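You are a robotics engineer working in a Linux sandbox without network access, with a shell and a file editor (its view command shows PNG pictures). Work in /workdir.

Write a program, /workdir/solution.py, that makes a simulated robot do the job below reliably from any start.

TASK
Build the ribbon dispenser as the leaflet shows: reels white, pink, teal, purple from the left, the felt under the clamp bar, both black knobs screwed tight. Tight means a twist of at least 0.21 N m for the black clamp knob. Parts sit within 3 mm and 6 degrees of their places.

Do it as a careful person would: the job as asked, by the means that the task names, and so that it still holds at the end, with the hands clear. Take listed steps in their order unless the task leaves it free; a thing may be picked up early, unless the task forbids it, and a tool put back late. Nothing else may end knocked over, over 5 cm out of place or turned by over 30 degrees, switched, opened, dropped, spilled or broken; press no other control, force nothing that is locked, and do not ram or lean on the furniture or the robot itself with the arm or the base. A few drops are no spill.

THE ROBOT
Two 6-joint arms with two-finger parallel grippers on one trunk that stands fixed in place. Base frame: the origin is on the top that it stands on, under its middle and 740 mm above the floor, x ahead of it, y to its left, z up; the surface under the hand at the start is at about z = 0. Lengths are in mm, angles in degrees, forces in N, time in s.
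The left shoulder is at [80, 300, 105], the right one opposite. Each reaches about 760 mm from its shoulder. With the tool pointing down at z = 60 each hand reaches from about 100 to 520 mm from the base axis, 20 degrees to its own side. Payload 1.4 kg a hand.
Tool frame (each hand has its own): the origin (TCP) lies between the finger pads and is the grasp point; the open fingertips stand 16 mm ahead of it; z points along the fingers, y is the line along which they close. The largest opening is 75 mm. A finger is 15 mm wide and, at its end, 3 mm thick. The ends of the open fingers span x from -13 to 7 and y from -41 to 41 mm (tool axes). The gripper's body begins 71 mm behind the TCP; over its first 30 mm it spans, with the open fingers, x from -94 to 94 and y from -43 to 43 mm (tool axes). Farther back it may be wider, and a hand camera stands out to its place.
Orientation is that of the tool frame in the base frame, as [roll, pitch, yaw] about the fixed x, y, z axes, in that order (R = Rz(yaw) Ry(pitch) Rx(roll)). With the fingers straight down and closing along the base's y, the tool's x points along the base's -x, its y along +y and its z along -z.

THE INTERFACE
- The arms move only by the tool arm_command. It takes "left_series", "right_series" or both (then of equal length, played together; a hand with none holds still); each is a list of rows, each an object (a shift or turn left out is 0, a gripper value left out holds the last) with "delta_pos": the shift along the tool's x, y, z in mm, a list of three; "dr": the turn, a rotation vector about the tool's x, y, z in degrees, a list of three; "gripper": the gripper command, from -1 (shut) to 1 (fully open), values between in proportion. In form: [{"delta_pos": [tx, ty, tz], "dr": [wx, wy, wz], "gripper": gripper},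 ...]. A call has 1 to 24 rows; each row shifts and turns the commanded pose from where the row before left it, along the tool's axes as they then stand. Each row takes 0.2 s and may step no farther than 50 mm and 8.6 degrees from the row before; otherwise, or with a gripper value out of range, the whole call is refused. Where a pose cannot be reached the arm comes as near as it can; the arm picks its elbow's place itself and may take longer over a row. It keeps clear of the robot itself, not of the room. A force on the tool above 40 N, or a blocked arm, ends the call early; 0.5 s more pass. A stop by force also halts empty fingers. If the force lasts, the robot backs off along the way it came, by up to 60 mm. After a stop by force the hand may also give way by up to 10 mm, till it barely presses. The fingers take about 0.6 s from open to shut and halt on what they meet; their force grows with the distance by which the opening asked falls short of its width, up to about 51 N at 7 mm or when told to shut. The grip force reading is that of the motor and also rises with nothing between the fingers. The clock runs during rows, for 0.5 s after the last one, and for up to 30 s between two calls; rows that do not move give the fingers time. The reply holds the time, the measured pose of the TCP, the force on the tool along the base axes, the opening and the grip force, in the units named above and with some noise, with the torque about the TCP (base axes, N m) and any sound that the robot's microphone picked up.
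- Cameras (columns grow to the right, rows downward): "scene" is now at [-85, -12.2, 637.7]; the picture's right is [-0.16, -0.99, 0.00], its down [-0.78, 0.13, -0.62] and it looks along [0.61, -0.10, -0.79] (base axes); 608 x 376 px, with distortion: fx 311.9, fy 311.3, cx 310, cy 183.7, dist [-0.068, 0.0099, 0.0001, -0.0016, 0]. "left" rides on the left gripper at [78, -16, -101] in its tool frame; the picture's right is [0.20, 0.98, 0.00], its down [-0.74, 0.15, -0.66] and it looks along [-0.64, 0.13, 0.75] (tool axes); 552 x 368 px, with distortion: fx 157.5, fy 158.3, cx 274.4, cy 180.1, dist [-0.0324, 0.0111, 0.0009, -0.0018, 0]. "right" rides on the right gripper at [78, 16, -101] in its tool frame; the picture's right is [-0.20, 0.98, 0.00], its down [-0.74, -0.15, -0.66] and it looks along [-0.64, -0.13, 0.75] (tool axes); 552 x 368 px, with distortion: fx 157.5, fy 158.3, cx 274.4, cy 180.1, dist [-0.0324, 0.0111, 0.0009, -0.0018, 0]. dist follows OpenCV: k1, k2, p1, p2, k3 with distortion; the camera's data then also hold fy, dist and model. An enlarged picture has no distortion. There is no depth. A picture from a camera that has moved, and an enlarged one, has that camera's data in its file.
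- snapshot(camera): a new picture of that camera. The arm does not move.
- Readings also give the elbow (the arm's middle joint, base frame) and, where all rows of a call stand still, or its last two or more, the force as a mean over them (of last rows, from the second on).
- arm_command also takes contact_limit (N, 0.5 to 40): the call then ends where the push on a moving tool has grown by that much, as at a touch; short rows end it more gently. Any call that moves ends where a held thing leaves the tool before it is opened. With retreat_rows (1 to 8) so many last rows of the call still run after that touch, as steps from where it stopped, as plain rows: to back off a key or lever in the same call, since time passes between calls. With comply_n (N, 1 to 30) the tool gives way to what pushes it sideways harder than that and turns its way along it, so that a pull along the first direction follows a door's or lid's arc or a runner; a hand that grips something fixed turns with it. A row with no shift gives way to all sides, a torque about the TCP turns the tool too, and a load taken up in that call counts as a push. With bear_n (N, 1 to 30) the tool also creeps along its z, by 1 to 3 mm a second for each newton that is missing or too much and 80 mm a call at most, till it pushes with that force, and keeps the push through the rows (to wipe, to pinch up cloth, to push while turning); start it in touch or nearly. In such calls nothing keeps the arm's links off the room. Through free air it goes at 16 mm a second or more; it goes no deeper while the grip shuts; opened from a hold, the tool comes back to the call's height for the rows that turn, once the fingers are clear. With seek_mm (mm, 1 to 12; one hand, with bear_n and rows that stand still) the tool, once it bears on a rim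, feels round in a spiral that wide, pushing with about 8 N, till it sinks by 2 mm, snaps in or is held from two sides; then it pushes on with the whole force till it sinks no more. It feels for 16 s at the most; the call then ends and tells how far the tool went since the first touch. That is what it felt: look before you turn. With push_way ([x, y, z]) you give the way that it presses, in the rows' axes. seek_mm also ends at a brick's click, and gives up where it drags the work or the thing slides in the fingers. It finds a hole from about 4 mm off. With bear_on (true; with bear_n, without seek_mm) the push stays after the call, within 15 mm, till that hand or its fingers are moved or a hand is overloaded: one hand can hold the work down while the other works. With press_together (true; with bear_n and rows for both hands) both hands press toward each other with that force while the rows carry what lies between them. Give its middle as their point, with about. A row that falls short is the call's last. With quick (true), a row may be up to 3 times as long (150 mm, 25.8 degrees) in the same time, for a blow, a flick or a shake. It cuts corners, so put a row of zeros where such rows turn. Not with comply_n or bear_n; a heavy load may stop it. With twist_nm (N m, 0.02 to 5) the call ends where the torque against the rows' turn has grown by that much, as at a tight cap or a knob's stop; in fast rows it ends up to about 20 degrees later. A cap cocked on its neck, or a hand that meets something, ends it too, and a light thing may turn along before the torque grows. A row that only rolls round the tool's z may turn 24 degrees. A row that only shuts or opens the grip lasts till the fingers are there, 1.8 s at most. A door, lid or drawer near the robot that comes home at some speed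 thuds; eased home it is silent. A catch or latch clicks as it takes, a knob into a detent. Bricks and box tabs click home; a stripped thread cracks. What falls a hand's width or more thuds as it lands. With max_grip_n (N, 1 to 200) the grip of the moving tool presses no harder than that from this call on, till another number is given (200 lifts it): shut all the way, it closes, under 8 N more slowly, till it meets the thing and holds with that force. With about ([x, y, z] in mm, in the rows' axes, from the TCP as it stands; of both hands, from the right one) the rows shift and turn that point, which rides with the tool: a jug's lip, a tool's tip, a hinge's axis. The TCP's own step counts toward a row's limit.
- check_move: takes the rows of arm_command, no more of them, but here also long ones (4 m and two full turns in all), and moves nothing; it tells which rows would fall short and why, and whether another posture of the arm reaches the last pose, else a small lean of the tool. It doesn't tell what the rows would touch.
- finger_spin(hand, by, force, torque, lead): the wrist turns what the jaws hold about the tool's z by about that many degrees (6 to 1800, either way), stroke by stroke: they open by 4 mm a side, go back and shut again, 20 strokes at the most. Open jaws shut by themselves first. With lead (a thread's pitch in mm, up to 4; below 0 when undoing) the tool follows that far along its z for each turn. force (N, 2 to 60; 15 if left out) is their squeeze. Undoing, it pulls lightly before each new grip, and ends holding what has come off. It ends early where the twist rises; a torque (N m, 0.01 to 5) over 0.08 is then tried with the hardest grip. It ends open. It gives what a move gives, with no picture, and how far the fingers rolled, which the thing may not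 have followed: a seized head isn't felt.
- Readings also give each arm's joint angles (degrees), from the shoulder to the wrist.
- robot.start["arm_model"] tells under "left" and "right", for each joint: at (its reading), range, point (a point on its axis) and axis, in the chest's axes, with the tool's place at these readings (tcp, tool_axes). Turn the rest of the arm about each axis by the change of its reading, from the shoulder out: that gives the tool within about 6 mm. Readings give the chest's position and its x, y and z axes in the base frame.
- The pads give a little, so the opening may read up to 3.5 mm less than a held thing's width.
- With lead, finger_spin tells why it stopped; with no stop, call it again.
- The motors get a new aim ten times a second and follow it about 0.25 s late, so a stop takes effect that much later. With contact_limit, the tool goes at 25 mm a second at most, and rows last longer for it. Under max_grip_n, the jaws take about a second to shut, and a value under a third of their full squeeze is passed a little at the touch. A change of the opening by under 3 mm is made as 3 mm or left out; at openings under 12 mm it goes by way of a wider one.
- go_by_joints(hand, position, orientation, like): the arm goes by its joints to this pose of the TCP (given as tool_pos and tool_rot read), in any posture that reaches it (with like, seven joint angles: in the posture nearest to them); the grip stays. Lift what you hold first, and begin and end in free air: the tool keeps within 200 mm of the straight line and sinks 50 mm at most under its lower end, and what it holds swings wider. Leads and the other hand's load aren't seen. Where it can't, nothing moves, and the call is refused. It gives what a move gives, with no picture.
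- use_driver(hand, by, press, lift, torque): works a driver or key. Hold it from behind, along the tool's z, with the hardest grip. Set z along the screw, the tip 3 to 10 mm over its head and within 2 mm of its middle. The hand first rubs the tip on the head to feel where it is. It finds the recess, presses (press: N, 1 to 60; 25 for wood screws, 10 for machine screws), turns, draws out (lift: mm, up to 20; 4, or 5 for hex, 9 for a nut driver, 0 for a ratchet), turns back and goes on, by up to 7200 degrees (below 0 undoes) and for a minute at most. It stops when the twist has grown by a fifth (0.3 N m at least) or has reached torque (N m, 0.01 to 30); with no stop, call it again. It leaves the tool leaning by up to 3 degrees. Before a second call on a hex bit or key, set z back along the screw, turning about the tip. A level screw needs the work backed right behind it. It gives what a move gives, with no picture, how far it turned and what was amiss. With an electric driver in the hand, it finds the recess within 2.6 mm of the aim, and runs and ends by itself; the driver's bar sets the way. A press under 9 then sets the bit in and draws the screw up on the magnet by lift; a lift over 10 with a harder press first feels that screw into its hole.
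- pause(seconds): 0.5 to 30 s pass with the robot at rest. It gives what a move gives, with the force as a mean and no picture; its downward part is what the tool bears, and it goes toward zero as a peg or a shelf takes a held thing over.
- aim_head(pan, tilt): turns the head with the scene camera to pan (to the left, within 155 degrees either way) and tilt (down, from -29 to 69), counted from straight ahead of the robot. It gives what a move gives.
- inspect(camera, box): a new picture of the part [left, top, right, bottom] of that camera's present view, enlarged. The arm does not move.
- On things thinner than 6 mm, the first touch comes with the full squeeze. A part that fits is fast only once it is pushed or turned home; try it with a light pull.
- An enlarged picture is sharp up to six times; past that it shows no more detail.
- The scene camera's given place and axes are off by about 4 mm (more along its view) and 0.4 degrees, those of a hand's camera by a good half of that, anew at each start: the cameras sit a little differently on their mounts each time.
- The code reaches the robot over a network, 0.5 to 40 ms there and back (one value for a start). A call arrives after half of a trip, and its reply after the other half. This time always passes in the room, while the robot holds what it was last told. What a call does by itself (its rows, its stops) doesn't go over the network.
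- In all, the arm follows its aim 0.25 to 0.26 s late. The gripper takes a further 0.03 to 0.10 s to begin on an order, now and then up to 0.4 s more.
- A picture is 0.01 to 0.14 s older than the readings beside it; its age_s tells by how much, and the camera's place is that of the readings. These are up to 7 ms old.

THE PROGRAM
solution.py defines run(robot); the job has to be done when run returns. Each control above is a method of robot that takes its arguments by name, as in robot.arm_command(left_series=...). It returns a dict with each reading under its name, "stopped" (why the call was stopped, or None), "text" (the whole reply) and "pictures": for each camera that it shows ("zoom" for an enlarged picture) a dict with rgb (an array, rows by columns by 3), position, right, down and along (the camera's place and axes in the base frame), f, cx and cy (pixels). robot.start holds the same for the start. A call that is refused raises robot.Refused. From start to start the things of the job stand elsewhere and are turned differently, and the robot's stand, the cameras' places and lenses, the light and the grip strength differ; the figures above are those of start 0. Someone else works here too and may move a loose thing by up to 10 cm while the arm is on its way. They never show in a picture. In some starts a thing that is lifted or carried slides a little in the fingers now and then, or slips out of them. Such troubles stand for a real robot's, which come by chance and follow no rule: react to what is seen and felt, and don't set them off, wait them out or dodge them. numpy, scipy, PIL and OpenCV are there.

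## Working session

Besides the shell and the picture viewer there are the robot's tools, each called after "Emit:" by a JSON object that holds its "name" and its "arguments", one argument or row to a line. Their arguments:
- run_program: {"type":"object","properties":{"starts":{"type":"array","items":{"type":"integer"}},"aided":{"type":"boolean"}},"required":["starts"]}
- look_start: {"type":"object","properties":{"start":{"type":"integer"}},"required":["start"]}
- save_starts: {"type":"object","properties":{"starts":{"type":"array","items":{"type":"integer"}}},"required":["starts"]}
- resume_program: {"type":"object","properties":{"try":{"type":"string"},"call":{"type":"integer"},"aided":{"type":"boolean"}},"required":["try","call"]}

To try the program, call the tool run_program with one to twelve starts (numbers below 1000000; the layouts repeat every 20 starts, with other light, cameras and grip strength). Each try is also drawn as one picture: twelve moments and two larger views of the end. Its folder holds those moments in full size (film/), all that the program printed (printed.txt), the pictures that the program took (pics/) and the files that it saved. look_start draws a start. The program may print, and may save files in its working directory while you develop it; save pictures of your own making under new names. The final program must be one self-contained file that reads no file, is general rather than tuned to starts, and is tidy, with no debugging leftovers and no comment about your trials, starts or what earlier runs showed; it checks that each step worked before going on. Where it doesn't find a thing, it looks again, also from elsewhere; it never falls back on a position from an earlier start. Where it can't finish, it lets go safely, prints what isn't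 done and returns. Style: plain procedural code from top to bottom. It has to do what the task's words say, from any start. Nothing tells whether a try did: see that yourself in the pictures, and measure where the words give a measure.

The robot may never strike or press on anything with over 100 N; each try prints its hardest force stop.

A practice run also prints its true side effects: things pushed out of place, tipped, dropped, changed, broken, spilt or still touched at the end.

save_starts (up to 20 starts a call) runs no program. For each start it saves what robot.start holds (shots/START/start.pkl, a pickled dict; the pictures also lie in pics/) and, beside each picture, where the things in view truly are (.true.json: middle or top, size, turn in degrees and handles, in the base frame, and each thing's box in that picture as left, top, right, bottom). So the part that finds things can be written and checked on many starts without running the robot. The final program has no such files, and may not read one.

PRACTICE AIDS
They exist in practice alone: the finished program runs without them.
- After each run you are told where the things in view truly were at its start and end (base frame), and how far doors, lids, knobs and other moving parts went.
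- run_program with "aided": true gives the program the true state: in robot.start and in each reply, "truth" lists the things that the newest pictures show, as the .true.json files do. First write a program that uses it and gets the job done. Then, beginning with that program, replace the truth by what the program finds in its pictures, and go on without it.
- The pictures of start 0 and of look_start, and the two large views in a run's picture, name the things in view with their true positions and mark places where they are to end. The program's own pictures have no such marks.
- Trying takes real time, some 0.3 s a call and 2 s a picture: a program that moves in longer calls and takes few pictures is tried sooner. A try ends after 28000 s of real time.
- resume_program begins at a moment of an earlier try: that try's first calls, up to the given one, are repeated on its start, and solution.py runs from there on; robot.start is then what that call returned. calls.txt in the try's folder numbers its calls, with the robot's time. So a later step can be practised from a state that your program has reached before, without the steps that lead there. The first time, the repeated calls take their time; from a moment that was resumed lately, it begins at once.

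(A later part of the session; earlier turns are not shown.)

```bash
cd /workdir && cat src/c_fit.py src/d_arm.py
```

```text
# ---------------------------------------------------------------- pictures and fitting shapes to them
# Poses are chains of named frames and fixed transforms. A view is a picture with its camera's chain. A body is a
# shape with its chain. Fitting changes the named frames until the bodies' edges lie on the pictures' edges.

def chained(frames, chain):
    T = np.eye(4)
    for link in chain:
        T = T @ (frames[link] if isinstance(link, str) else link)
    return T


def camera_pose(picture):
    T = np.eye(4)
    axes = np.c_[picture["right"], picture["down"], picture["along"]]
    T[:3, :3] = Rotation.from_matrix(axes).as_matrix()
    T[:3, 3] = picture["position"]
    return T


def make_view(picture, chain):
    rgb = np.ascontiguousarray(picture["rgb"][:, :, :3])
    return {"chain": chain, "rgb": rgb, "smooth": cv2.GaussianBlur(rgb.astype(np.float32), (0, 0), 0.8),
            "focal": np.array([picture["f"], picture.get("fy", picture["f"])], float),
            "centre": np.array([picture["cx"], picture["cy"]], float) - 0.5,
            "dist": np.array(picture.get("dist", np.zeros(5)), float), "size": np.array(rgb.shape[1::-1])}


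def project(view, points):
    """Pixels of points given in the camera's axes."""
    xy = np.clip(points[:, :2] / np.maximum(points[:, 2:], 1.0), -3, 3)
    k1, k2, p1, p2, k3 = view["dist"]
    x, y = xy.T
    r2 = x * x + y * y
    gain = 1 + r2 * (k1 + r2 * (k2 + r2 * k3))
    bent = np.c_[x * gain + 2 * p1 * x * y + p2 * (r2 + 2 * x * x), y * gain + 2 * p2 * x * y + p1 * (r2 + 2 * y * y)]
    return bent * view["focal"] + view["centre"]


def sample(image, pixels):
    pixels = np.asarray(pixels, np.float32)
    return cv2.remap(image, pixels[..., 0], pixels[..., 1], cv2.INTER_LINEAR, borderMode=cv2.BORDER_REPLICATE)


def edge_distances(view):
    """For each of 12 edge directions, how far every pixel is from an edge of about that direction."""
    if "distances" not in view:
        level = cv2.GaussianBlur(np.log(view["smooth"] + 20), (0, 0), 0.8)
        gx, gy = cv2.Scharr(level, cv2.CV_32F, 1, 0) / 32, cv2.Scharr(level, cv2.CV_32F, 0, 1) / 32
        best = np.argmax(gx ** 2 + gy ** 2, axis=2)[:, :, None]
        gx, gy = np.take_along_axis(gx, best, 2)[:, :, 0], np.take_along_axis(gy, best, 2)[:, :, 0]
        low = max(0.018, 3 * np.median(np.hypot(gx, gy))) * 1e4
        found = cv2.Canny((gx * 1e4).astype(np.int16), (gy * 1e4).astype(np.int16), low, 1.6 * low, L2gradient=True)
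        direction = np.degrees(np.arctan2(gy, gx))
        maps = []
        for k in range(12):
            fitting = (found > 0) & (np.abs((direction - 15 * k + 90) % 180 - 90) < 17)
            distance = cv2.distanceTransform((~fitting).astype(np.uint8), cv2.DIST_L2, 3)
            maps.append(np.pad(np.minimum(distance, 99), 1, constant_values=99))
        view["distances"] = np.array(maps)
    return view["distances"]


def visible_edges(frames, view, body, scenery, free=()):
    """A body's visible edge samples in a view: pixels, normals, weights and the pixels' slopes by the free frames."""
    camera, T = chained(frames, view["chain"]), chained(frames, body["chain"])
    rows = outline_samples(body["shape"], carry(inv(T), camera[:3, 3]))
    world = carry(T, rows[:, :3])
    local = carry(inv(camera), world)
    pixels = project(view, local)
    keep = (local[:, 2] > 20) & np.all((pixels > 2) & (pixels < view["size"] - 3), axis=1)
    for other in [body] + [b for b in scenery if b["name"] != body["name"] and b["spares"] != view["chain"][0]]:
        if not keep.any():
            break
        back = inv(chained(frames, other["chain"]))
        for planes, _ in other["shape"]["solids"]:
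            grown = -0.15 if other is body else other["halo"]
            keep[keep] = ~hidden_by(planes, carry(back, camera[:3, 3]), carry(back, world[keep]), grown)
    rows, world, local, pixels = rows[keep], world[keep], local[keep], pixels[keep]
    run = project(view, local + 0.1 * rows[:, 3:6] @ (camera[:3, :3].T @ T[:3, :3]).T) - pixels
    weights = rows[:, 12] * np.minimum(1, np.linalg.norm(run, axis=1) * 10 * SPACING / 5)
    by_point = np.stack([project(view, local + 0.01 * camera[k, :3]) - pixels for k in range(3)], axis=2) * 100
    slopes = np.zeros((len(rows), 2, 6 * len(free)))
    for chain, sign in ((body["chain"], 1), (view["chain"], -1)):
        for i, link in enumerate(chain):
            if isinstance(link, str) and link in free:
                F, k = chained(frames, chain[:i + 1]), 6 * list(free).index(link)
                swing = np.radians(np.cross(F[:3, :3].T, (world - F[:3, 3])[:, None]))
                slopes[:, :, k:k + 3] += sign * by_point @ F[:3, :3]
                slopes[:, :, k + 3:k + 6] += sign * by_point @ swing.transpose(0, 2, 1)
    return pixels, unit(run[:, ::-1] * (1, -1)), weights, slopes


def match_edges(view, pixels, normals, reach):
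    """For each sample, how far along its normal the likeliest picture edge lies, and how clear that edge is."""
    steps = np.arange(-reach - 2, reach + 3)
    lines = pixels[:, None] + steps[:, None] * normals[:, None]
    along = 1.3 * (normals[:, ::-1] * (1, -1))[:, None]
    colours = (sample(view["smooth"], lines - along) + sample(view["smooth"], lines)
               + sample(view["smooth"], lines + along)) / 3
    change = (colours[:, 2:] - colours[:, :-2]) / (colours.mean(axis=(1, 2), keepdims=True) + 20)
    strength = np.linalg.norm(change, axis=2)
    before, middle, after = strength[:, :-2], strength[:, 1:-1], strength[:, 2:]
    clear = np.where((middle >= before) & (middle > after), np.clip((middle - 0.03) / 0.15, 0, 1), 0)
    merit = clear * (1 + np.minimum(middle, 1)) * np.exp(-(steps[2:-2] / reach) ** 2)
    at = np.arange(len(pixels)), merit.argmax(axis=1)
    bend = np.minimum(before[at] - 2 * middle[at] + after[at], -1e-6)
    return steps[2:-2][at[1]] + np.clip(0.5 * (before[at] - after[at]) / bend, -0.5, 0.5), clear[at]


def search(frames, views, bodies, scenery, spreads, tries=3000):
    """Coarse fit: an annealed random search over the frames named in spreads. Returns the share of edges met."""
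    random = np.random.default_rng(0)
    sigma = np.concatenate(list(spreads.values()))
    tables = []
    for view in views:
        seen = [visible_edges(frames, view, body, scenery, spreads) for body in bodies]
        pixels, normals, weights, slopes = (np.concatenate(part) for part in zip(*seen))
        if weights.sum() > 5:
            pick = np.searchsorted(np.cumsum(weights), np.linspace(0.002, 0.998, 160) * weights.sum())
            turn = np.round(np.degrees(np.arctan2(normals[pick, 1], normals[pick, 0])) / 15).astype(int) % 12
            tables.append((edge_distances(view), pixels[pick], turn, slopes[pick] * sigma, weights.sum()))
    if not tables:
        return 0.0
    _, sway, ways = np.linalg.svd(np.vstack([t[3].reshape(-1, len(sigma)) for t in tables]), full_matrices=False)
    sway = sway / np.sqrt(160 * len(tables)) + 1e-6
    guesses = random.normal(size=(tries, len(sigma))) * 1.2
    guesses[0] = 0
    blur = max(3.0, 0.25 * np.sqrt(np.sum(sway[:3] ** 2)))
    while True:
        score = 0.0
        for distances, pixels, turn, slopes, weight in tables:
            spots = (guesses @ (slopes @ ways.T).reshape(-1, len(sigma)).T).reshape(len(guesses), -1, 2) + pixels + 1.5
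            column = np.clip(spots[..., 0], 0, distances.shape[2] - 1).astype(int)
            row = np.clip(spots[..., 1], 0, distances.shape[1] - 1).astype(int)
            score = score + weight * np.mean(1 / (1 + (distances[turn, row, column] / blur) ** 2), axis=1)
        score = score / sum(t[4] for t in tables)
        order = np.argsort(0.004 * np.sum(guesses ** 2, axis=1) - score)
        if blur < 1.3:
            break
        best = guesses[order[:tries // 40]]
        jitter = np.minimum(0.6, 0.9 * blur / sway) * random.uniform(0.2, 1, size=(14 * len(best), 1))
        guesses = np.vstack([best, np.repeat(best, 14, axis=0) + jitter * random.normal(size=jitter.shape)])
        blur *= 0.82
    for name, step in zip(spreads, (guesses[order[0]] @ ways * sigma).reshape(-1, 6)):
        frames[name] = nudged(frames[name], step)
    return score[order[0]]


def refine(frames, views, bodies, scenery, spreads, expected, reaches=(6, 4, 3, 2, 2)):
    """Fine fit by robust least squares, drawn toward the expected frames. Returns each body's share of edges met."""
    prior = 1 / np.concatenate(list(spreads.values())) ** 2
    for reach in reaches:
        slopes, misses, weights, met = [np.zeros((0, len(prior)))], [[]], [[]], {b["name"]: [0, 0] for b in bodies}
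        for view in views:
            for body in bodies:
                pixels, normals, weight, slope = visible_edges(frames, view, body, scenery, spreads)
                if len(pixels):
                    miss, clear = match_edges(view, pixels, normals, reach)
                    slopes.append(np.einsum("ni,nij->nj", normals, slope))
                    misses.append(miss)
                    weights.append(weight * clear)
                    met[body["name"]][0] += np.sum(weight * (clear > 0.15) * (np.abs(miss) < 1.3))
                    met[body["name"]][1] += np.sum(weight)
        slopes, misses, weights = np.vstack(slopes), np.concatenate(misses), np.concatenate(weights)
        drift = np.concatenate([step_between(expected[name], frames[name]) for name in spreads])
        step = np.zeros(len(prior))
        for width in (0.5 * reach, 0.35 * reach, 0.3 * reach):
            trust = 0.25 * weights / (1 + ((misses - slopes @ step) / width) ** 2)
            normal = slopes.T @ (slopes * trust[:, None]) + np.diag(prior)
            step = np.linalg.solve(normal, slopes.T @ (trust * misses) - prior * drift)
        for name, part in zip(spreads, step.reshape(-1, 6)):
            frames[name] = nudged(frames[name], part)
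    doubt = dict(zip(spreads, np.sqrt(np.diag(np.linalg.inv(normal))).reshape(-1, 6)))
    return {name: good / max(total, 15) for name, (good, total) in met.items()}, doubt


def make_body(name, form, chain, halo=1.0, spares=None):
    """A body hides what lies behind it or within its halo, except from the camera that it spares."""
    return {"name": name, "shape": form, "chain": chain, "halo": halo, "spares": spares}


# ---------------------------------------------------------------- the arms
# Readings come from the motors and differ from the true pose. Each arm keeps an estimate of that difference (six
# joint offsets and a shift), which is renewed whenever its camera has placed the hand. Goals are true poses.

JOINTS = [0, 1, 3, 4, 5, 6]
OFFSET_SPREAD = np.array([1, 1, 1, 1.5, 1.5, 1.5, 3, 3, 3]) ** 2


class Failed(Exception):
    """A step of the job did not work."""


def make_arm(start, hand):
    model, chest = start["arm_model"][hand], np.array(start["chest position"])
    rest = pose(model["tcp"] + chest)
    rest[:3, :3] = Rotation.from_matrix(np.transpose(model["tool_axes"])).as_matrix()
    return {"at": np.array(model["at"])[JOINTS], "range": np.array(model["range"])[JOINTS], "rest": rest,
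            "point": np.array(model["point"])[JOINTS] + chest, "axis": unit(np.array(model["axis"])[JOINTS]),
            "offsets": np.zeros(9), "aim": pose(start[hand + "_tool_pos"], *start[hand + "_tool_rot"])}


def forward(arm, joints):
    """The tool's pose at these joint angles, its slopes by them (mm and degrees a degree), and the joints' places."""
    T, axes, points = np.eye(4), [], []
    for axis, point, angle in zip(arm["axis"], arm["point"], joints - arm["at"]):
        axes.append(T[:3, :3] @ axis)
        points.append(carry(T, point))
        turn = np.eye(4)
        turn[:3, :3] = cv2.Rodrigues(axis * np.radians(angle))[0]
        turn[:3, 3] = point - turn[:3, :3] @ point
        T = T @ turn
    T = T @ arm["rest"]
    return T, np.vstack([np.radians(np.cross(axes, T[:3, 3] - points)).T, np.transpose(axes)]), np.array(points)


def gap(A, B):
    """The shift and turn from A to B along the base's axes."""
    return np.r_[B[:3, 3] - A[:3, 3], np.degrees(cv2.Rodrigues(B[:3, :3] @ A[:3, :3].T)[0].ravel())]


def bridged(A, shift_and_turn):
    """A shifted and turned along the base's axes."""
    return nudged(A, (np.reshape(shift_and_turn, (2, 3)) @ A[:3, :3]).ravel())


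def solve_joints(arm, goal, joints=None):
    """Joint angles for a pose, and the least room (degrees) that they leave; far below 0 if it is out of reach."""
    joints = np.array(arm["at"] if joints is None else joints, float)
    weight = np.array([1, 1, 1, 4, 4, 4.0])
    for _ in range(40):
        T, slopes, _ = forward(arm, joints)
        miss, slopes = gap(T, goal) * weight, slopes * weight[:, None]
        if np.linalg.norm(miss) < 0.02:
            room = np.minimum(joints - arm["range"][:, 0], arm["range"][:, 1] - joints)
            return joints, np.min(room - (0, 0, 22, 0, 0, 0))
        step = np.linalg.solve(slopes.T @ slopes + 0.01 * np.eye(6), slopes.T @ miss)
        joints += step * min(1, 20 / np.abs(step).max())
        joints[2] = max(joints[2], 4)
    return joints, -100.0


def offset_slopes(arm, joints):
    return np.c_[forward(arm, joints)[1], np.eye(6, 3)]


def take_reading(job, reply):
    job["reply"] = reply
    for hand, arm in job["arms"].items():
        arm["read"] = pose(reply[hand + "_tool_pos"], *reply[hand + "_tool_rot"])
        arm["joints"] = np.array(reply[hand + "_joint angles"])[JOINTS]
        arm["opening"] = reply[hand + "_gripper_width"]
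        job["frames"][hand] = bridged(arm["read"], offset_slopes(arm, arm["joints"]) @ arm["offsets"])
    return reply


def learn_offsets(job, hand):
    """Renew the arm's offsets so that they explain where its camera has just placed the hand."""
    arm = job["arms"][hand]
    slopes = offset_slopes(arm, arm["joints"])
    miss = gap(arm["read"], job["frames"][hand]) - slopes @ arm["offsets"]
    spread = slopes * OFFSET_SPREAD
    arm["offsets"] += spread.T @ np.linalg.solve(spread @ slopes.T + 1e-6 * np.eye(6), miss)


def as_read(arm, goal):
    """The reading at which the tool truly is at goal."""
    joints = solve_joints(arm, goal, arm["joints"])[0] - arm["offsets"][:6]
    return bridged(goal, -offset_slopes(arm, joints) @ arm["offsets"])


def rows_between(A, B, stride, turn=7.0):
    whole = gap(A, B)
    count = int(max(1, np.ceil(np.linalg.norm(whole[:3]) / stride), np.ceil(np.linalg.norm(whole[3:]) / turn)))
    stations = [bridged(A, whole * k / count) for k in range(count + 1)]
    steps = [step_between(a, b) for a, b in zip(stations, stations[1:])]
    return [{"delta_pos": s[:3].tolist(), "dr": s[3:].tolist()} for s in steps]


def grip_value(opening):
    return float(np.clip(opening / 37.5 - 1, -1, 1))


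def lifted(arm, T, height, tilt):
    """T raised to height, with the fingers tilted away from the shoulder by so many degrees more."""
    outward = unit((T[:3, 3] - arm["point"][0]) * (1, 1, 0))
    return bridged(T, np.r_[0, 0, max(0, height - T[2, 3]), tilt * np.cross(outward, UP)])


def within_reach(arm, aim):
    """The aim, tilted as little as it takes to keep the joints off their ends."""
    for tilt in range(0, 31, 3):
        tilted = lifted(arm, aim, aim[2, 3], tilt)
        if solve_joints(arm, tilted, arm["joints"])[1] > 0.5:
            return tilted
    return aim


def send(job, hand, aims, stride=30.0, opening=None):
    """Lead the commanded pose through aims (as read). Returns why the arm stopped short, or None."""
    arm, rows = job["arms"][hand], []
    for aim in aims:
        aim = within_reach(arm, aim)
        rows += rows_between(arm["aim"], aim, stride)
        arm["aim"] = aim
    if opening is not None:
        rows[0]["gripper"] = grip_value(opening)
    for first in range(0, len(rows), 24):
        reply = take_reading(job, job["robot"].arm_command(**{hand + "_series": rows[first:first + 24]}))
        log(job, 'send', hand, len(rows), 'at', job["frames"][hand][:3, 3], 'lag', gap(arm["read"], arm["aim"]), 'F', reply[hand + "_contact_force"], 'w', arm["opening"], reply["stopped"] or '', [l for l in reply["text"].split("\n") if not l.startswith(('left_','right_','chest','head','t:'))] or '')  # DBG
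        if reply["stopped"] or "out of reach" in reply["text"]:
            arm["aim"] = arm["read"]
            return reply["stopped"] or "out of reach"
    return None


def move(job, hand, *goals, **options):
    """Move through true poses."""
    arm = job["arms"][hand]
    return send(job, hand, [as_read(arm, goal) for goal in goals], **options)


def set_grip(job, hand, opening, force=200):
    rows = [{"gripper": grip_value(opening)}]
    reply = take_reading(job, job["robot"].arm_command(**{hand + "_series": rows}, max_grip_n=force))
    log(job, 'grip', hand, opening, '->', reply[hand + "_gripper_width"], reply[hand + "_grasp_force"], 'F', reply[hand + "_contact_force"], reply["stopped"] or '')  # DBG
    return job["arms"][hand]["opening"]


def pointing(position, yaw=0.0, tilt=0.0):
    """A tool pose: fingers down, closing along y and the camera at -x; then tilted forward and turned by yaw."""
    return pose(position, y=-tilt, z=yaw) @ np.diag([-1.0, 1, -1, 1])
```

```bash
cd /workdir && cat src/e_look.py src/f_route.py
```

```text
# ---------------------------------------------------------------- looking at the things

def kind_of(name):
    return "reel" if name in REEL_ORDER else name.split()[0]


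def body_of(job, name):
    """A part as a body. It lies by itself, sits on the base, or is in a hand, where it may have slipped."""
    holder = job["holder"].get(name)
    chain = [holder, "slip", name] if holder in SIDE else [holder, name] if holder else [name]
    return make_body(name, SHAPES[kind_of(name)], chain, -0.3 if name in BOARDS else 0.3)


def place_of(job, name):
    return chained(job["frames"], body_of(job, name)["chain"])


def hand_over(job, name, holder):
    """From now on the part moves with holder (None: it lies by itself)."""
    T = place_of(job, name)
    job["frames"][name] = inv(job["frames"][holder]) @ T if holder else T
    job["holder"][name], job["frames"]["slip"] = holder, np.eye(4)


def tool_for(job, name, T):
    """The pose of the tool that brings the held part to T."""
    return T @ inv(job["frames"]["slip"] @ job["frames"][name])


def load_of(job, hand):
    return [name for name, holder in job["holder"].items() if holder == hand]


def fingers_of(job, hand, opening=None):
    half = (opening or job["arms"][hand]["opening"]) / 2
    return [make_body(f"{hand} finger {side}", FINGERS[side], [hand, pose((0, side * half, 0))]) for side in (-1, 1)]


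def scenery(job):
    """Everything that may hide an edge from a camera."""
    bodies = [body_of(job, name) for name in job["holder"]] + [make_body("robot", form, []) for form in (FEET, SHOULDERS)]
    for hand, arm in job["arms"].items():
        points, cube = forward(arm, arm["joints"])[2], np.vstack(prism(circle(38, count=8), -34, 34, 2))
        links = shape(solids=[(points[k] + cube, points[k + 1] + cube) for k in (0, 1, 2)])
        bodies += fingers_of(job, hand) + [make_body("palm", PALM, [hand], 2.0), make_body("arm", links, [], 1.0, hand),
                                           make_body("camera", CAMERAS[hand], [hand], 1.0, hand)]
    return bodies


def corners_of(job, *names):
    return np.vstack([carry(place_of(job, n), points) for n in names for _, points in SHAPES[kind_of(n)]["solids"]])


def look(job, camera, points=None, margin=8.0):
    """A new view: the camera's whole picture, or an enlarged one around points (with a margin in mm)."""
    whole = job["whole"][camera]
    if points is None:
        return make_view(job["robot"].snapshot(camera=camera)["pictures"][camera], whole["chain"])
    local = carry(inv(chained(job["frames"], whole["chain"])), points)
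    local[:, 2] = np.maximum(local[:, 2], 20)
    pixels, room = project(whole, local), margin * whole["focal"] / local[:, 2:]
    low, high = np.clip([(pixels - room).min(axis=0), (pixels + room).max(axis=0)], 0, whole["size"])
    half = np.maximum((high - low) / 2, whole["size"] / 11)
    middle = np.clip((low + high) / 2, half, whole["size"] - half)
    box = [int(v) for v in np.r_[middle - half, middle + half]]
    return make_view(job["robot"].inspect(camera=camera, box=box)["pictures"]["zoom"], whole["chain"])


def fit(job, views, names, spreads, coarse=()):
    """Fit the frames in spreads to the named parts' edges. Each (frame, parts) in coarse is searched for first."""
    frames = job["frames"]
    seats = {name: STEPS[step][1] for name, step in job["done"].items() if name in names and name not in spreads}
    spreads = {name: np.array(spread, float) for name, spread in {**spreads, **{n: PLAY[kind_of(n)] for n in seats}}.items()}
    expected, others = {**frames, **seats}, scenery(job)
    for frame, parts in coarse:
        search(frames, views, [body_of(job, n) for n in parts], others, {frame: spreads[frame]})
    met, doubt = refine(frames, views, [body_of(job, n) for n in names], others, spreads, expected)
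    log(job, 'fit', {k: round(float(v), 2) for k, v in met.items()}, *[f"{k}: {step_between(expected[k], frames[k])} +-{doubt[k]}" for k in spreads if k not in seats])  # DBG
    for view in views: shot(job, view, [body_of(job, n) for n in names], others)  # DBG
    for hand in job["arms"]:
        if hand in spreads:
            learn_offsets(job, hand)
    return met


def calibrate_mount(job, hand):
    """Place the hand's camera on the hand by looking at the open fingers. Returns whether they were seen well."""
    frames, mount = job["frames"], hand + " mount"
    view = look(job, hand, carry(frames[hand], [(6, y, z) for y in (-58, 58) for z in (16, -45)]), 3)
    spreads, expected = {mount: np.array([2.5, 2.5, 4.5, 0.2, 0.2, 0.2])}, dict(frames)
    search(frames, [view], fingers_of(job, hand), [], spreads)
    met = refine(frames, [view], fingers_of(job, hand), [], spreads, expected)[0]
    log(job, 'mount', hand, met, step_between(expected[mount], frames[mount]))  # DBG
    shot(job, view, fingers_of(job, hand), [])  # DBG
    if min(met.values()) < 0.75:
        frames[mount] = expected[mount]
    return min(met.values()) >= 0.75


def begin(robot):
    start = robot.start
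    job = {"robot": robot, "frames": {"scene": camera_pose(start["pictures"]["scene"])}, "holder": {}, "done": {},
           "arms": {hand: make_arm(start, hand) for hand in SIDE}, "mishaps": (Failed, robot.Refused, ValueError),
           "whole": {"scene": make_view(start["pictures"]["scene"], ["scene"])}}
    take_reading(job, start)
    for hand in SIDE:
        job["frames"][hand + " mount"] = inv(job["frames"][hand]) @ camera_pose(start["pictures"][hand])
        job["whole"][hand] = make_view(start["pictures"][hand], [hand, hand + " mount"])
    return job


# ---------------------------------------------------------------- keeping clear

DIRECTIONS = np.vstack([np.eye(3), *(carry(pose(y=-rise), (1, 0, 0)) @ pose(z=turn)[:3, :3]
                                     for rise in (0, 25, 45, 65) for turn in range(0, 360, 45))])


def solids_of(frames, bodies):
    """The bodies' convex solids in the robot's frame: planes, corners, and extents along x, y, z and other directions."""
    found = []
    for body in bodies:
        T = chained(frames, body["chain"])
        for planes, points in body["shape"]["solids"]:
            points = carry(T, points)
            extents = points @ DIRECTIONS.T
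            found.append((planes @ inv(T), points, extents.min(axis=0), extents.max(axis=0)))
    return found


def obstacles(job, hand, without=()):
    names = [name for name, holder in job["holder"].items() if holder != hand and name not in without]
    bodies = [body_of(job, name) for name in names]
    if "base" in names:
        bodies += [make_body("backdrop", STUDS_AND_BACKDROP, ["base"]), make_body("feet", FEET, [])]
    return solids_of(job["frames"], bodies)


def separation(solids, others, least=30.0):
    """The least distance between two sets of solids, counted up to least. It is negative where they overlap."""
    for planes, points, low, high in solids:
        for other_planes, other_points, other_low, other_high in others:
            apart = max(np.max(low - other_high), np.max(other_low - high))
            if apart < least:
                apart = max(apart, np.max((other_points @ planes[:, :3].T).min(axis=0) + planes[:, 3]),
                            np.max((points @ other_planes[:, :3].T).min(axis=0) + other_planes[:, 3]))
                least = min(least, apart)
    return least


def clearance(job, hand, poses, others, opening=None, floor=True):
    """The least distance of the hand and its load at these poses from the other solids, and from the table."""
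    load = [body_of(job, name) for name in load_of(job, hand)]
    bodies = fingers_of(job, hand, opening) + [make_body("", form, [hand]) for form in (PALM, CAMERAS[hand])] + load
    solids = [found for T in poses for found in solids_of({**job["frames"], hand: T}, bodies)]
    return separation(solids, others, min([30.0] + [low[2] for _, _, low, _ in solids if floor]))


def least_room(arm, poses):
    """The least room that the joints have left at these poses."""
    joints, rooms = None, []
    for T in poses:
        joints, room = solve_joints(arm, T, joints)
        rooms.append(room)
        if room < -50:
            break
    return min(rooms)


def stations(A, B, stride=25.0):
    whole = gap(A, B)
    count = int(max(np.linalg.norm(whole[:3]) / stride, np.linalg.norm(whole[3:]) / 12)) + 1
    return [bridged(A, whole * k / count) for k in range(count + 1)]


def pushed_out(T):
    """T moved straight away from the nearer shoulder, if it is close to that."""
    outward = (T[:3, 3] - (SHOULDER_X, np.copysign(SHOULDER_Y, T[1, 3]), 0)) * (1, 1, 0)
    return moved(T, unit(outward) * max(0, 175 - np.linalg.norm(outward)))


def clear_of_robot(job, hand, T):
    """Whether the hand can come down to T. Close to a shoulder, the robot is asked."""
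    if np.allclose(pushed_out(T), T):
        return True
    arm, above = job["arms"][hand], moved(T, (0, 0, 45))
    way = [arm["aim"], pointing((260, SHOULDER_Y * SIDE[hand], 130), 0, 12), pushed_out(above), above, T]
    rows = [row for A, B in zip(way, way[1:]) for row in rows_between(A, B, 1000, 360)]
    answer = job["robot"].check_move(**{hand + "_series": rows})["text"]
    log(job, 'check', step_between(pointing((0, 0, 0)), T)[3:], answer[:150])  # DBG
    return "every row is in reach" in answer


def halfway(arm, A, B):
    """The pose midway between A and B, turned as it is when the joints have gone half their way."""
    M = forward(arm, (solve_joints(arm, A)[0] + solve_joints(arm, B)[0]) / 2)[0]
    M[:3, 3] = (A[:3, 3] + B[:3, 3]) / 2
    return M


def plan_way(job, hand, goal, opening):
    """The corners of the lowest way across to above goal that is clear of everything."""
    arm, start, others = job["arms"][hand], job["frames"][hand], obstacles(job, hand)
    opening, shoulders = max(opening or 0, arm["opening"]), solids_of({}, [make_body("robot", SHOULDERS, [])])
    best = None
    for height in min(start[2, 3], goal[2, 3]) + np.arange(0, 150, 15):
        for tilt in (0, 12, 25):
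            A, B = lifted(arm, start, height, tilt), lifted(arm, goal, height, tilt)
            corners = [A, pushed_out(A), halfway(arm, pushed_out(A), pushed_out(B)), pushed_out(B), B]
            legs = [stations(a, b) for a, b in zip(corners, corners[1:])]
            room = least_room(arm, sum(legs, []))
            clear = min(clearance(job, hand, sum(legs, []), others, opening),
                        clearance(job, hand, legs[1] + legs[2], shoulders, opening) + 16)
            merit = min(clear, 16) + 0.5 * min(room, 3) - 0.01 * height - 0.01 * tilt
            if best is None or merit > best[0]:
                best = merit, corners, clear, room
            if room >= 3:
                break
        if best[2] >= 16 and best[3] >= 3:
            break
    log(job, 'travel', hand, 'z', round(best[1][0][2, 3]), round(best[1][-1][2, 3]), 'clear', round(best[2], 1), 'room', round(best[3], 1))  # DBG
    return best[1]


def travel(job, hand, goal, opening=None):
    """Go up, across and down to goal."""
    arm = job["arms"][hand]
    for _ in range(3):
        start, way = job["frames"][hand], plan_way(job, hand, goal, opening)
        stop = move(job, hand, lifted(arm, start, min(start[2, 3] + 25, way[0][2, 3]), 0), *way, goal, opening=opening)
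        if stop is None:
            return
        if stop != "out of reach":
            break
    raise Failed(f"the {hand} arm was stopped on its way")


def reach(job, hand, goal, tolerance=1.0, stride=8.0, tries=3):
    """Go straight to a goal nearby, and make up for what the arm trails."""
    arm = job["arms"][hand]
    for _ in range(tries):
        if send(job, hand, [bridged(arm["aim"], gap(job["frames"][hand], goal))], stride):
            raise Failed(f"the {hand} hand met something")
        if np.linalg.norm(gap(job["frames"][hand], goal)[:3]) < tolerance:
            break


def park(job, hand):
    spot = pointing((135, 490 * SIDE[hand], 150), 35 * SIDE[hand], 8)
    if np.linalg.norm(gap(job["frames"][hand], spot)) > 40:
        travel(job, hand, spot)
```

```bash
cd /workdir && cat src/g_handle.py src/h_screw.py
```

```text
# ---------------------------------------------------------------- picking and placing

ROUGH, FINE = (6, 6, 6, 2.5, 2.5, 2.5), (2, 2, 2, 0.5, 0.5, 0.5)
LYING, SEATED = (3, 3, 3, 2, 2, 2), (1, 1, 2.5, 1.5, 1.5, 0.7)
SLIP = np.array([1, 0.3, 1, 0.4, 2.5, 0.4])    # a held part moves mostly between the pads, and turns about their normal
HALF_TURN = pose(z=180)

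# Ways into an entry: poses counted from it, of which the first is still clear above it. A reel barely fits between
# its uprights, so one flange goes in first and presses its upright aside.
STRAIGHT = [pose((0, 0, 4.5)), pose((0, 0, -5))]
FLANGE_FIRST = [pose(point, 12) for point in ((0, -1.5, 10.5), (0, -1.5, 3.3), (0, -7.3, 2.8), (0, -7.3, -6))]


def tip_at(point, yaw, tilt):
    """The tool's pose with the middle of the fingertips' ends at point."""
    return pointing(point, yaw, tilt) @ pose((0, 0, -16))


def strip_handling(force, level, deep, let_go):
    """On its battens a strip can be taken with the fingertips below it; on a flat top it cannot."""
    return {"hands": ("left", "right"), "width": 22, "force": force, "open": 42, "entry": STUD_TOP - level, "let go": let_go,
            "grips": [tip_at((0, 24, tip + 0.1 * tilt), -90, tilt) for tip in (-deep, 0.5) for tilt in (5, 15, 25, 35)],
            "alike": [np.eye(4), HALF_TURN], "probes": [(0, -STUD_Y, 0), (0, STUD_Y, 0)], "tolerance": (0.9, 0.9),
            "way in": STRAIGHT, "rests": 0}


HANDLING = {
    "felt": strip_handling(15, BASE_TOP, 4, 8.5),
    "bar": strip_handling(35, BASE_TOP + THICKNESS["felt"], 2, 4.5),
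    "knob": {"hands": ("right", "left"), "width": 26, "force": 35, "open": 44, "entry": STUD_TOP - CLAMP_TOP, "let go": 7,
             "grips": [tip_at((0, 0, 2 + 0.1 * abs(tilt)), 0, tilt) for tilt in (5, 20, 35, -8, -20, -32, 48)],
             "alike": [pose(z=turn) for turn in range(0, 360, 20)], "probes": [(0, 0, 0)], "tolerance": (0.8, 0.8),
             "way in": STRAIGHT, "rests": 5.7},
    "upright": {"hands": ("left", "right"), "width": 11.5, "force": 200, "open": 28, "entry": TAB, "let go": 1.3,
                "grips": [pointing((14, 0, 62), 0, tilt) for tilt in (25, 32, 40, 48)], "alike": [np.eye(4), HALF_TURN],
                "probes": [(-30, 0, 0), (30, 0, 0)], "tolerance": (0.7, 0.6), "way in": STRAIGHT, "rests": 0},
    "reel": {"hands": ("right", "left"), "width": 29.5, "force": 30, "open": 46, "entry": 39.7, "let go": 9,
             "grips": [tip_at((0, 0, 13), 0, tilt) for tilt in (25, 32, 40, 48)],
             "alike": [flip @ pose(y=turn) for flip in (np.eye(4), HALF_TURN) for turn in range(0, 360, 15)],
             "probes": [(-9, 0, -24), (9, 0, -24)], "tolerance": (1.5, 1.2), "way in": FLANGE_FIRST, "rests": 0}}


def standing(job):
    return [name for name, holder in job["holder"].items() if holder not in SIDE]


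def place_hand(job, hand):
    """Find the hand's true pose from all that its camera sees."""
    return fit(job, [look(job, hand)], standing(job), {hand: ROUGH}, [(hand, standing(job))])


def cramped(arm, poses, wanted):
    """The cost of poses at which the joints have less room than wanted."""
    room = least_room(arm, poses)
    return 0.6 * max(0, wanted - room) + 3 * max(0, 2 - room)


def best_seat(job, hand, name, seat, grip):
    """How cramped the hand is when it puts the part in with this grip, and the seat: a knob's is turned to suit."""
    rule, base = HANDLING[kind_of(name)], job["frames"]["base"]
    seats = [seat @ turn for turn in rule["alike"]] if kind_of(name) == "knob" else [seat]
    costs = [cramped(job["arms"][hand], [moved(base @ T @ grip, (0, 0, z)) for z in (0, rule["entry"] + 15)], 8)
             + 0.06 * (base @ T @ grip)[0, 0] for T in seats]
    return min(costs), seats[np.argmin(costs)]


def plan_grip(job, name, seat):
    """The best hand and grip to take a part to its seat with, and the turn onto its like that goes with them."""
    rule, lying = HANDLING[kind_of(name)], place_of(job, name)
    best, shoulders = (-15,), solids_of({}, [make_body("robot", SHOULDERS, [])])
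    for rank, hand in enumerate(rule["hands"]):
        arm, things = job["arms"][hand], obstacles(job, hand, BOARDS + (name,))
        boards = obstacles(job, hand, [n for n in job["holder"] if n not in BOARDS])
        for order, grip in enumerate(rule["grips"]):
            if -1.5 * rank - 0.3 * order < best[0]:
                break
            cost, goal = best_seat(job, hand, name, seat, grip)
            for turn in rule["alike"]:
                T = lying @ turn @ grip
                away = np.linalg.norm(gap(T, job["frames"]["base"] @ goal @ grip)[3:])
                merit = -1.5 * rank - 0.3 * order - cost - 0.005 * away
                if T[2, 2] > -0.5 or merit < best[0]:
                    continue
                merit -= cramped(arm, [T, moved(T, (0, 0, 45))], 6)
                if merit > best[0]:
                    merit -= max(0, 8 - clearance(job, hand, [T, moved(T, (0, 0, 25))], things, rule["open"], False))
                    merit -= 2 * max(0, 1 - clearance(job, hand, [T], boards, rule["open"]))
                    merit -= 0.15 * max(0, 10 - clearance(job, hand, [T], shoulders, rule["open"], False))
                if merit > best[0] and clear_of_robot(job, hand, T):
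                    best = merit, hand, grip, turn
    log(job, 'PLAN', name, round(best[0], 1), *([best[1], 'tilt', round(180 - lean(best[2])), 'pick', step_between(pointing((0, 0, 0)), lying @ best[3] @ best[2])[3:]] if len(best) > 1 else []))  # DBG
    if len(best) == 1:
        raise Failed(f"no way to take hold of {name}")
    return best[1:]


def clear_way(job, hand):
    """Send the other hand aside."""
    other = "left" if hand == "right" else "right"
    if SIDE[other] * job["frames"][other][1, 3] < 400:
        park(job, other)


def see_lying(job, hand, name):
    views, before = [look(job, hand, corners_of(job, name), 15)], job["frames"][name]
    for scale in (1, 3):
        if fit(job, views, standing(job), {hand: FINE, name: scale * np.array(LYING)}, [(name, [name])])[name] > 0.45 + 0.05 * scale:
            return
        job["frames"][name] = before
    raise Failed(f"{name} is not where it was")


def grips(job, hand, name):
    return abs(job["arms"][hand]["opening"] - HANDLING[kind_of(name)]["width"]) < 4


def see_held(job, hand, name):
    if not grips(job, hand, name):
        raise Failed(f"{name} is not in the hand")
    views, before = [look(job, hand, corners_of(job, name), 12)], job["frames"]["slip"]
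    for scale in (2.5, 6):
        if fit(job, views, [name], {"slip": scale * SLIP}, [("slip", [name])])[name] > 0.45:
            return
        job["frames"]["slip"] = before
    raise Failed(f"{name} has slipped")


def take(job, name, seat):
    """Pick a loose part up, with a grip that suits its seat."""
    rule, frames = HANDLING[kind_of(name)], job["frames"]
    hand, grip, turn = plan_grip(job, name, seat)
    frames[name] = frames[name] @ turn
    clear_way(job, hand)
    travel(job, hand, moved(frames[name] @ grip, (0, 0, 45)), rule["open"])
    place_hand(job, hand)
    for height in (22, 0):
        see_lying(job, hand, name)
        reach(job, hand, moved(frames[name] @ grip, (0, 0, height)), 1.2, tries=2 if height else 3)
    see_lying(job, hand, name)
    if np.linalg.norm(gap(frames[hand], frames[name] @ grip)[:3]) > 1.8:
        reach(job, hand, frames[name] @ grip)
    log(job, 'GRIP', name, step_between(frames[name] @ grip, frames[hand]))  # DBG
    set_grip(job, hand, 0, rule["force"])
    job["came from"] = frames[name]
    hand_over(job, name, hand)
    reach(job, hand, moved(frames[hand], (0, 0, 30)), tries=1)
    see_held(job, hand, name)
    log(job, 'HELD', name, step_between(inv(grip), frames["slip"] @ frames[name]))  # DBG


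def set_down(job, name, T):
    """Lay the held part down at T, and draw the hand away."""
    hand = job["holder"][name]
    travel(job, hand, moved(tool_for(job, name, T), (0, 0, 25)))
    place_hand(job, hand)
    reach(job, hand, moved(tool_for(job, name, T), (0, 0, 1)), 1.5, 4, tries=2)
    set_grip(job, hand, job["arms"][hand]["opening"] + 14)
    hand_over(job, name, None)
    reach(job, hand, moved(job["frames"][hand], (0, 0, 40)), tries=1)


def built_up(job):
    return ["base"] + [name for name, holder in job["holder"].items() if holder == "base"]


def look_at_seat(job, hand, name, seat):
    """Views of a part near its seat, with the base around it. A strip's far end is seen by the head."""
    base = job["frames"]["base"]
    if name in THICKNESS:
        return [look(job, hand, carry(base @ seat, np.vstack(prism(rectangle(65, 60, 40, 60), 0, 40, 2)))),
                look(job, "scene", carry(base @ seat, np.vstack(prism(rectangle(22, 45, 8, -75), 0, 40, 2))))]
    around = np.vstack(prism(rectangle(58, 50, 5, np.clip(seat[1, 3], -80, 80)), BASE_TOP, BASE_TOP + 1, 2))
    return [look(job, hand, np.vstack([corners_of(job, name), carry(base, around)]))]


def watch(job, hand, name, seat):
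    """Find the held part and the base in the same pictures. Returns how far its probe points are from their places."""
    built, probes = built_up(job), HANDLING[kind_of(name)]["probes"]
    met = fit(job, look_at_seat(job, hand, name, seat), built + [name], {hand: FINE, "slip": SLIP},
              [(hand, built), ("slip", [name])])
    if met[name] < 0.5:
        see_held(job, hand, name)
    if max(met[n] for n in built if kind_of(n) in ("base", "upright")) < 0.5:
        raise Failed("the base is not where it was")
    return carry(inv(job["frames"]["base"] @ seat) @ place_of(job, name), probes) - probes


def steer(job, hand, name, goal, lead=None, detour=(), share=1.0, stride=4.0):
    """Take the held part toward goal (in the base's frame), with the steps of a detour laid over the way.

    The command leads the arm by lead, or by as much as it does now."""
    arm, frames = job["arms"][hand], job["frames"]
    miss = gap(frames[hand], tool_for(job, name, frames["base"] @ goal))
    aim = bridged(arm["read"], share * miss + (gap(arm["read"], arm["aim"]) if lead is None else lead))
    whole = gap(arm["aim"], aim)
    way = [bridged(arm["aim"], whole * k / len(detour) + step) for k, step in enumerate(detour, 1)]
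    if send(job, hand, way + [aim], stride):
        raise Failed(f"{name} met something")


def line_up(job, hand, name, hover):
    """Bring the held part to hover. It arrives by the same stroke each time, so that the joints' friction repeats."""
    across = unit(np.cross(UP, job["frames"][hand][:3, 3] - job["arms"][hand]["point"][0]))
    stroke = [np.r_[10 * UP + 4 * across, 1.5, 1.5, 2], np.r_[10 * UP, 0, 0, 0]]
    watch(job, hand, name, hover)
    share = 1.0
    for _ in range(6):
        steer(job, hand, name, hover, detour=stroke, share=share)
        miss = watch(job, hand, name, hover)
        aside = np.max(np.abs(miss[:, :2]) / HANDLING[kind_of(name)]["tolerance"])
        log(job, 'MISS', step_between(job["frames"]["base"] @ hover, place_of(job, name)), round(aside, 1), 'hover', 0)  # DBG
        if aside < 1 and np.abs(miss[:, 2]).max() < 2.5:
            break
        share = 0.7 if np.abs(miss).max() < 2.5 else 1.0


def dip(job, hand, name, way, lead):
    """Lead the part along a way into its entry. Returns whether it went in."""
    for goal in way:
        steer(job, hand, name, goal, lead)
    miss = watch(job, hand, name, way[-1])
    log(job, 'MISS', step_between(job["frames"]["base"] @ way[-1], place_of(job, name)), round(miss[:, 2].max(), 1), 'dip', 0)  # DBG
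    if 3 <= miss[:, 2].max() < 4.6:
        steer(job, hand, name, way[-1])
        miss = watch(job, hand, name, way[-1])
        log(job, 'MISS', step_between(job["frames"]["base"] @ way[-1], place_of(job, name)), round(miss[:, 2].max(), 1), 'dip', 0)  # DBG
    return miss[:, 2].max() < 3 and np.abs(miss[:, :2]).max() < 4


def lower(job, hand, name, seat, lead):
    """Lower the part that has entered; where it catches, sway it slowly under a light push. Returns whether it is down."""
    rule, frames, stuck = HANDLING[kind_of(name)], job["frames"], 0
    height = step_between(frames["base"] @ seat, place_of(job, name))[2]
    for step in range(12):
        goal = moved(seat, (0, 0, max(height - (6 if stuck else 11), rule["let go"] - 6)))
        if step:
            lead = lead + gap(frames[hand], tool_for(job, name, frames["base"] @ goal)) * (0.6, 0.6, 0, 0.6, 0.3, 0.6)
        turn = 90 + 35 * (stuck // 2) * (-1) ** stuck
        sway = [np.r_[carry(pose(z=turn + 170 * k), (4, 0, 0)), 0, 0, 0.8 * (-1) ** (k + stuck)] for k in range(2) if stuck]
        steer(job, hand, name, goal, lead, sway, stride=0.8 if stuck else 4)
        now = watch(job, hand, name, seat)[:, 2].max()
        log(job, 'MISS', step_between(job["frames"]["base"] @ seat, place_of(job, name)), round(now, 1), 'lower', stuck)  # DBG
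        if now < rule["let go"] + 0.3 * stuck:
            return True
        stuck, height = stuck + 1 if height - now < 1.5 else 0, now
        if stuck > 4:
            break
    return False


def insert(job, hand, name, seat):
    """Feed the held part into its seat. Where it catches, lift it and try again a little to the side."""
    arm, rule = job["arms"][hand], HANDLING[kind_of(name)]
    for attempt in range(8):
        dither = carry(pose(z=137 * attempt), (0.35 * ((attempt + 1) // 3), 0, rule["entry"]))
        hover, *way = [seat @ moved(T, dither) for T in rule["way in"]]
        line_up(job, hand, name, hover)
        above, lead = arm["aim"], gap(arm["read"], arm["aim"])
        if dip(job, hand, name, way, lead) and lower(job, hand, name, seat, lead):
            return
        if send(job, hand, [lifted(arm, arm["aim"], above[2, 3] + 8, 0), above], 4):
            break
    raise Failed(f"{name} does not go in")


def see_seated(job, hand, name, seat):
    """How far the part is from its seat: mm sideways, mm too high, and degrees of tilt; endless if it is not seen."""
    probes, before = HANDLING[kind_of(name)]["probes"], job["frames"][name]
    met = fit(job, look_at_seat(job, hand, name, seat), built_up(job), {hand: FINE, name: SEATED},
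              [(hand, ["base"]), (name, [name])])
    T = inv(seat) @ job["frames"][name]
    log(job, 'FINAL', name, step_between(pose(), T), round(met[name], 2))  # DBG
    if met[name] < 0.5:
        job["frames"][name] = before
        return np.inf, np.inf, np.inf
    return np.linalg.norm(T[:2, 3]), np.max((carry(T, probes) - probes)[:, 2]), lean(T)


def put_in(job, name, seat):
    """Carry the held part to its seat, let it go there, and see that it has come to rest as it should."""
    rule, frames, hand = HANDLING[kind_of(name)], job["frames"], job["holder"][name]
    seat = best_seat(job, hand, name, seat, tool_for(job, name, pose()))[1]
    clear_way(job, hand)
    travel(job, hand, tool_for(job, name, moved(frames["base"] @ seat, (0, 0, rule["entry"] + rule["way in"][0][2, 3] + 11))))
    see_held(job, hand, name)
    place_hand(job, hand)
    insert(job, hand, name, seat)
    set_grip(job, hand, rule["width"] + 9)
    frames[name], job["holder"][name] = moved(seat, (0, 0, rule["rests"])), "base"
    move(job, hand, moved(frames[hand], (0, 0, 42 if kind_of(name) == "upright" else 30)), stride=8)
    aside, high, tilt = see_seated(job, hand, name, seat)
    if aside > 2 or high > rule["rests"] + 2.2 or tilt > 4:
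        hand_over(job, name, None)
        raise Failed(f"{name} is not down in its place")
# ---------------------------------------------------------------- screwing the knobs down

TIGHT_READING = 0.55    # N m as read: about 0.1 of it is the wrist's friction, the rest is twice the least twist asked


def plan_strokes(job, name):
    """The hand that can turn the knob farthest in one stroke, the yaw at which a stroke begins, and its angle."""
    centre, best = place_of(job, name)[:3, 3], (0,)
    for hand, arm in job["arms"].items():
        things, free = obstacles(job, hand, [n for n in job["holder"] if n in (name, "felt", "bar")]), 0
        for yaw in range(-210, 211, 15):
            poses = [pointing(centre + (0, 0, z), yaw) for z in (21, 60)]
            outward = centre - arm["point"][0]
            fine = (abs(yaw - np.degrees(np.arctan2(outward[1], outward[0]))) < 130 and least_room(arm, poses) > 5
                    and clearance(job, hand, poses[:1], things, 40, False) > 8)
            free = free + 1 if fine else 0
            angle = min(180, (free - 1) // 2 * 30)
            merit = angle - 0.05 * np.linalg.norm(outward) + 0.01 * free
            if angle >= 60 and merit > best[0]:
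                best = merit, hand, yaw - ((free - 1) * 15 - angle) / 2, angle
    log(job, 'STROKES', name, best)  # DBG
    if not best[0]:
        raise Failed(f"no hand can turn {name}")
    return best[1:]


def roll(job, hand, angle, pace, **options):
    """Turn the tool about its z. Returns the twist that it then exerts, and whether the torque stopped it."""
    arm, count = job["arms"][hand], int(np.ceil(abs(angle) / pace))
    reply = take_reading(job, job["robot"].arm_command(**{hand + "_series": [{"dr": [0, 0, angle / count]}] * count}, **options))
    arm["aim"] = arm["read"] if reply["stopped"] or "out of reach" in reply["text"] else arm["aim"] @ pose(z=angle)
    log(job, 'roll', round(angle), reply[hand + "_moment"], reply[hand + "_contact_force"], arm["opening"], (reply["stopped"] or '')[:60])  # DBG
    return reply[hand + "_moment"][2], bool(reply["stopped"])


def screw_down(job, name, seat):
    """Turn the knob down stroke by stroke, till it is on the bar and bears the twist."""
    frames = job["frames"]
    hand, first, angle = plan_strokes(job, name)

    def above_knob(height):
        return pointing(carry(frames["base"] @ seat, (0, 0, frames[name][2, 3] - seat[2, 3] + height)), first)

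    def turned():
        return (first - heading(frames[hand] @ pointing((0, 0, 0))) + 60) % 360 - 60

    clear_way(job, hand)
    travel(job, hand, above_knob(50), 42)
    place_hand(job, hand)
    reach(job, hand, above_knob(35), tries=1)
    for _ in range(int(3600 / angle)):
        aside, high, tilt = see_seated(job, hand, name, seat @ pose(z=heading(frames[name]) - heading(seat)))
        if aside > 2.5 or high > 9:
            if frames[name][2, 3] - seat[2, 3] > 4.5:
                hand_over(job, name, None)
            raise Failed(f"{name} is not on its stud")
        reach(job, hand, above_knob(20.5), 1.3)
        if set_grip(job, hand, 0, 200 if high < 2.2 else 30) < 20:
            raise Failed(f"the fingers missed {name}")
        if high > 4:
            send(job, hand, [moved(job["arms"][hand]["aim"], (0, 0, -3))])
        twist, held = roll(job, hand, angle, 12, twist_nm=0.2)
        firm = 0
        while held and firm < 2 and turned() < angle + 6:
            twist = roll(job, hand, 3, 3)[0]
            firm = firm + 1 if twist > TIGHT_READING else 0
            held = twist > 0.1 or high < 1.2
        set_grip(job, hand, 42)
        if firm == 2:
            reach(job, hand, moved(frames[hand], (0, 0, 30)), tries=1)
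            if see_seated(job, hand, name, seat @ pose(z=heading(frames[name]) - heading(seat)))[1] > 2:
                raise Failed(f"{name} is jammed above the bar")
            log(job, 'TIGHT', name, twist)  # DBG
            return
        roll(job, hand, -turned(), 16)
    raise Failed(f"{name} does not get tight")
```

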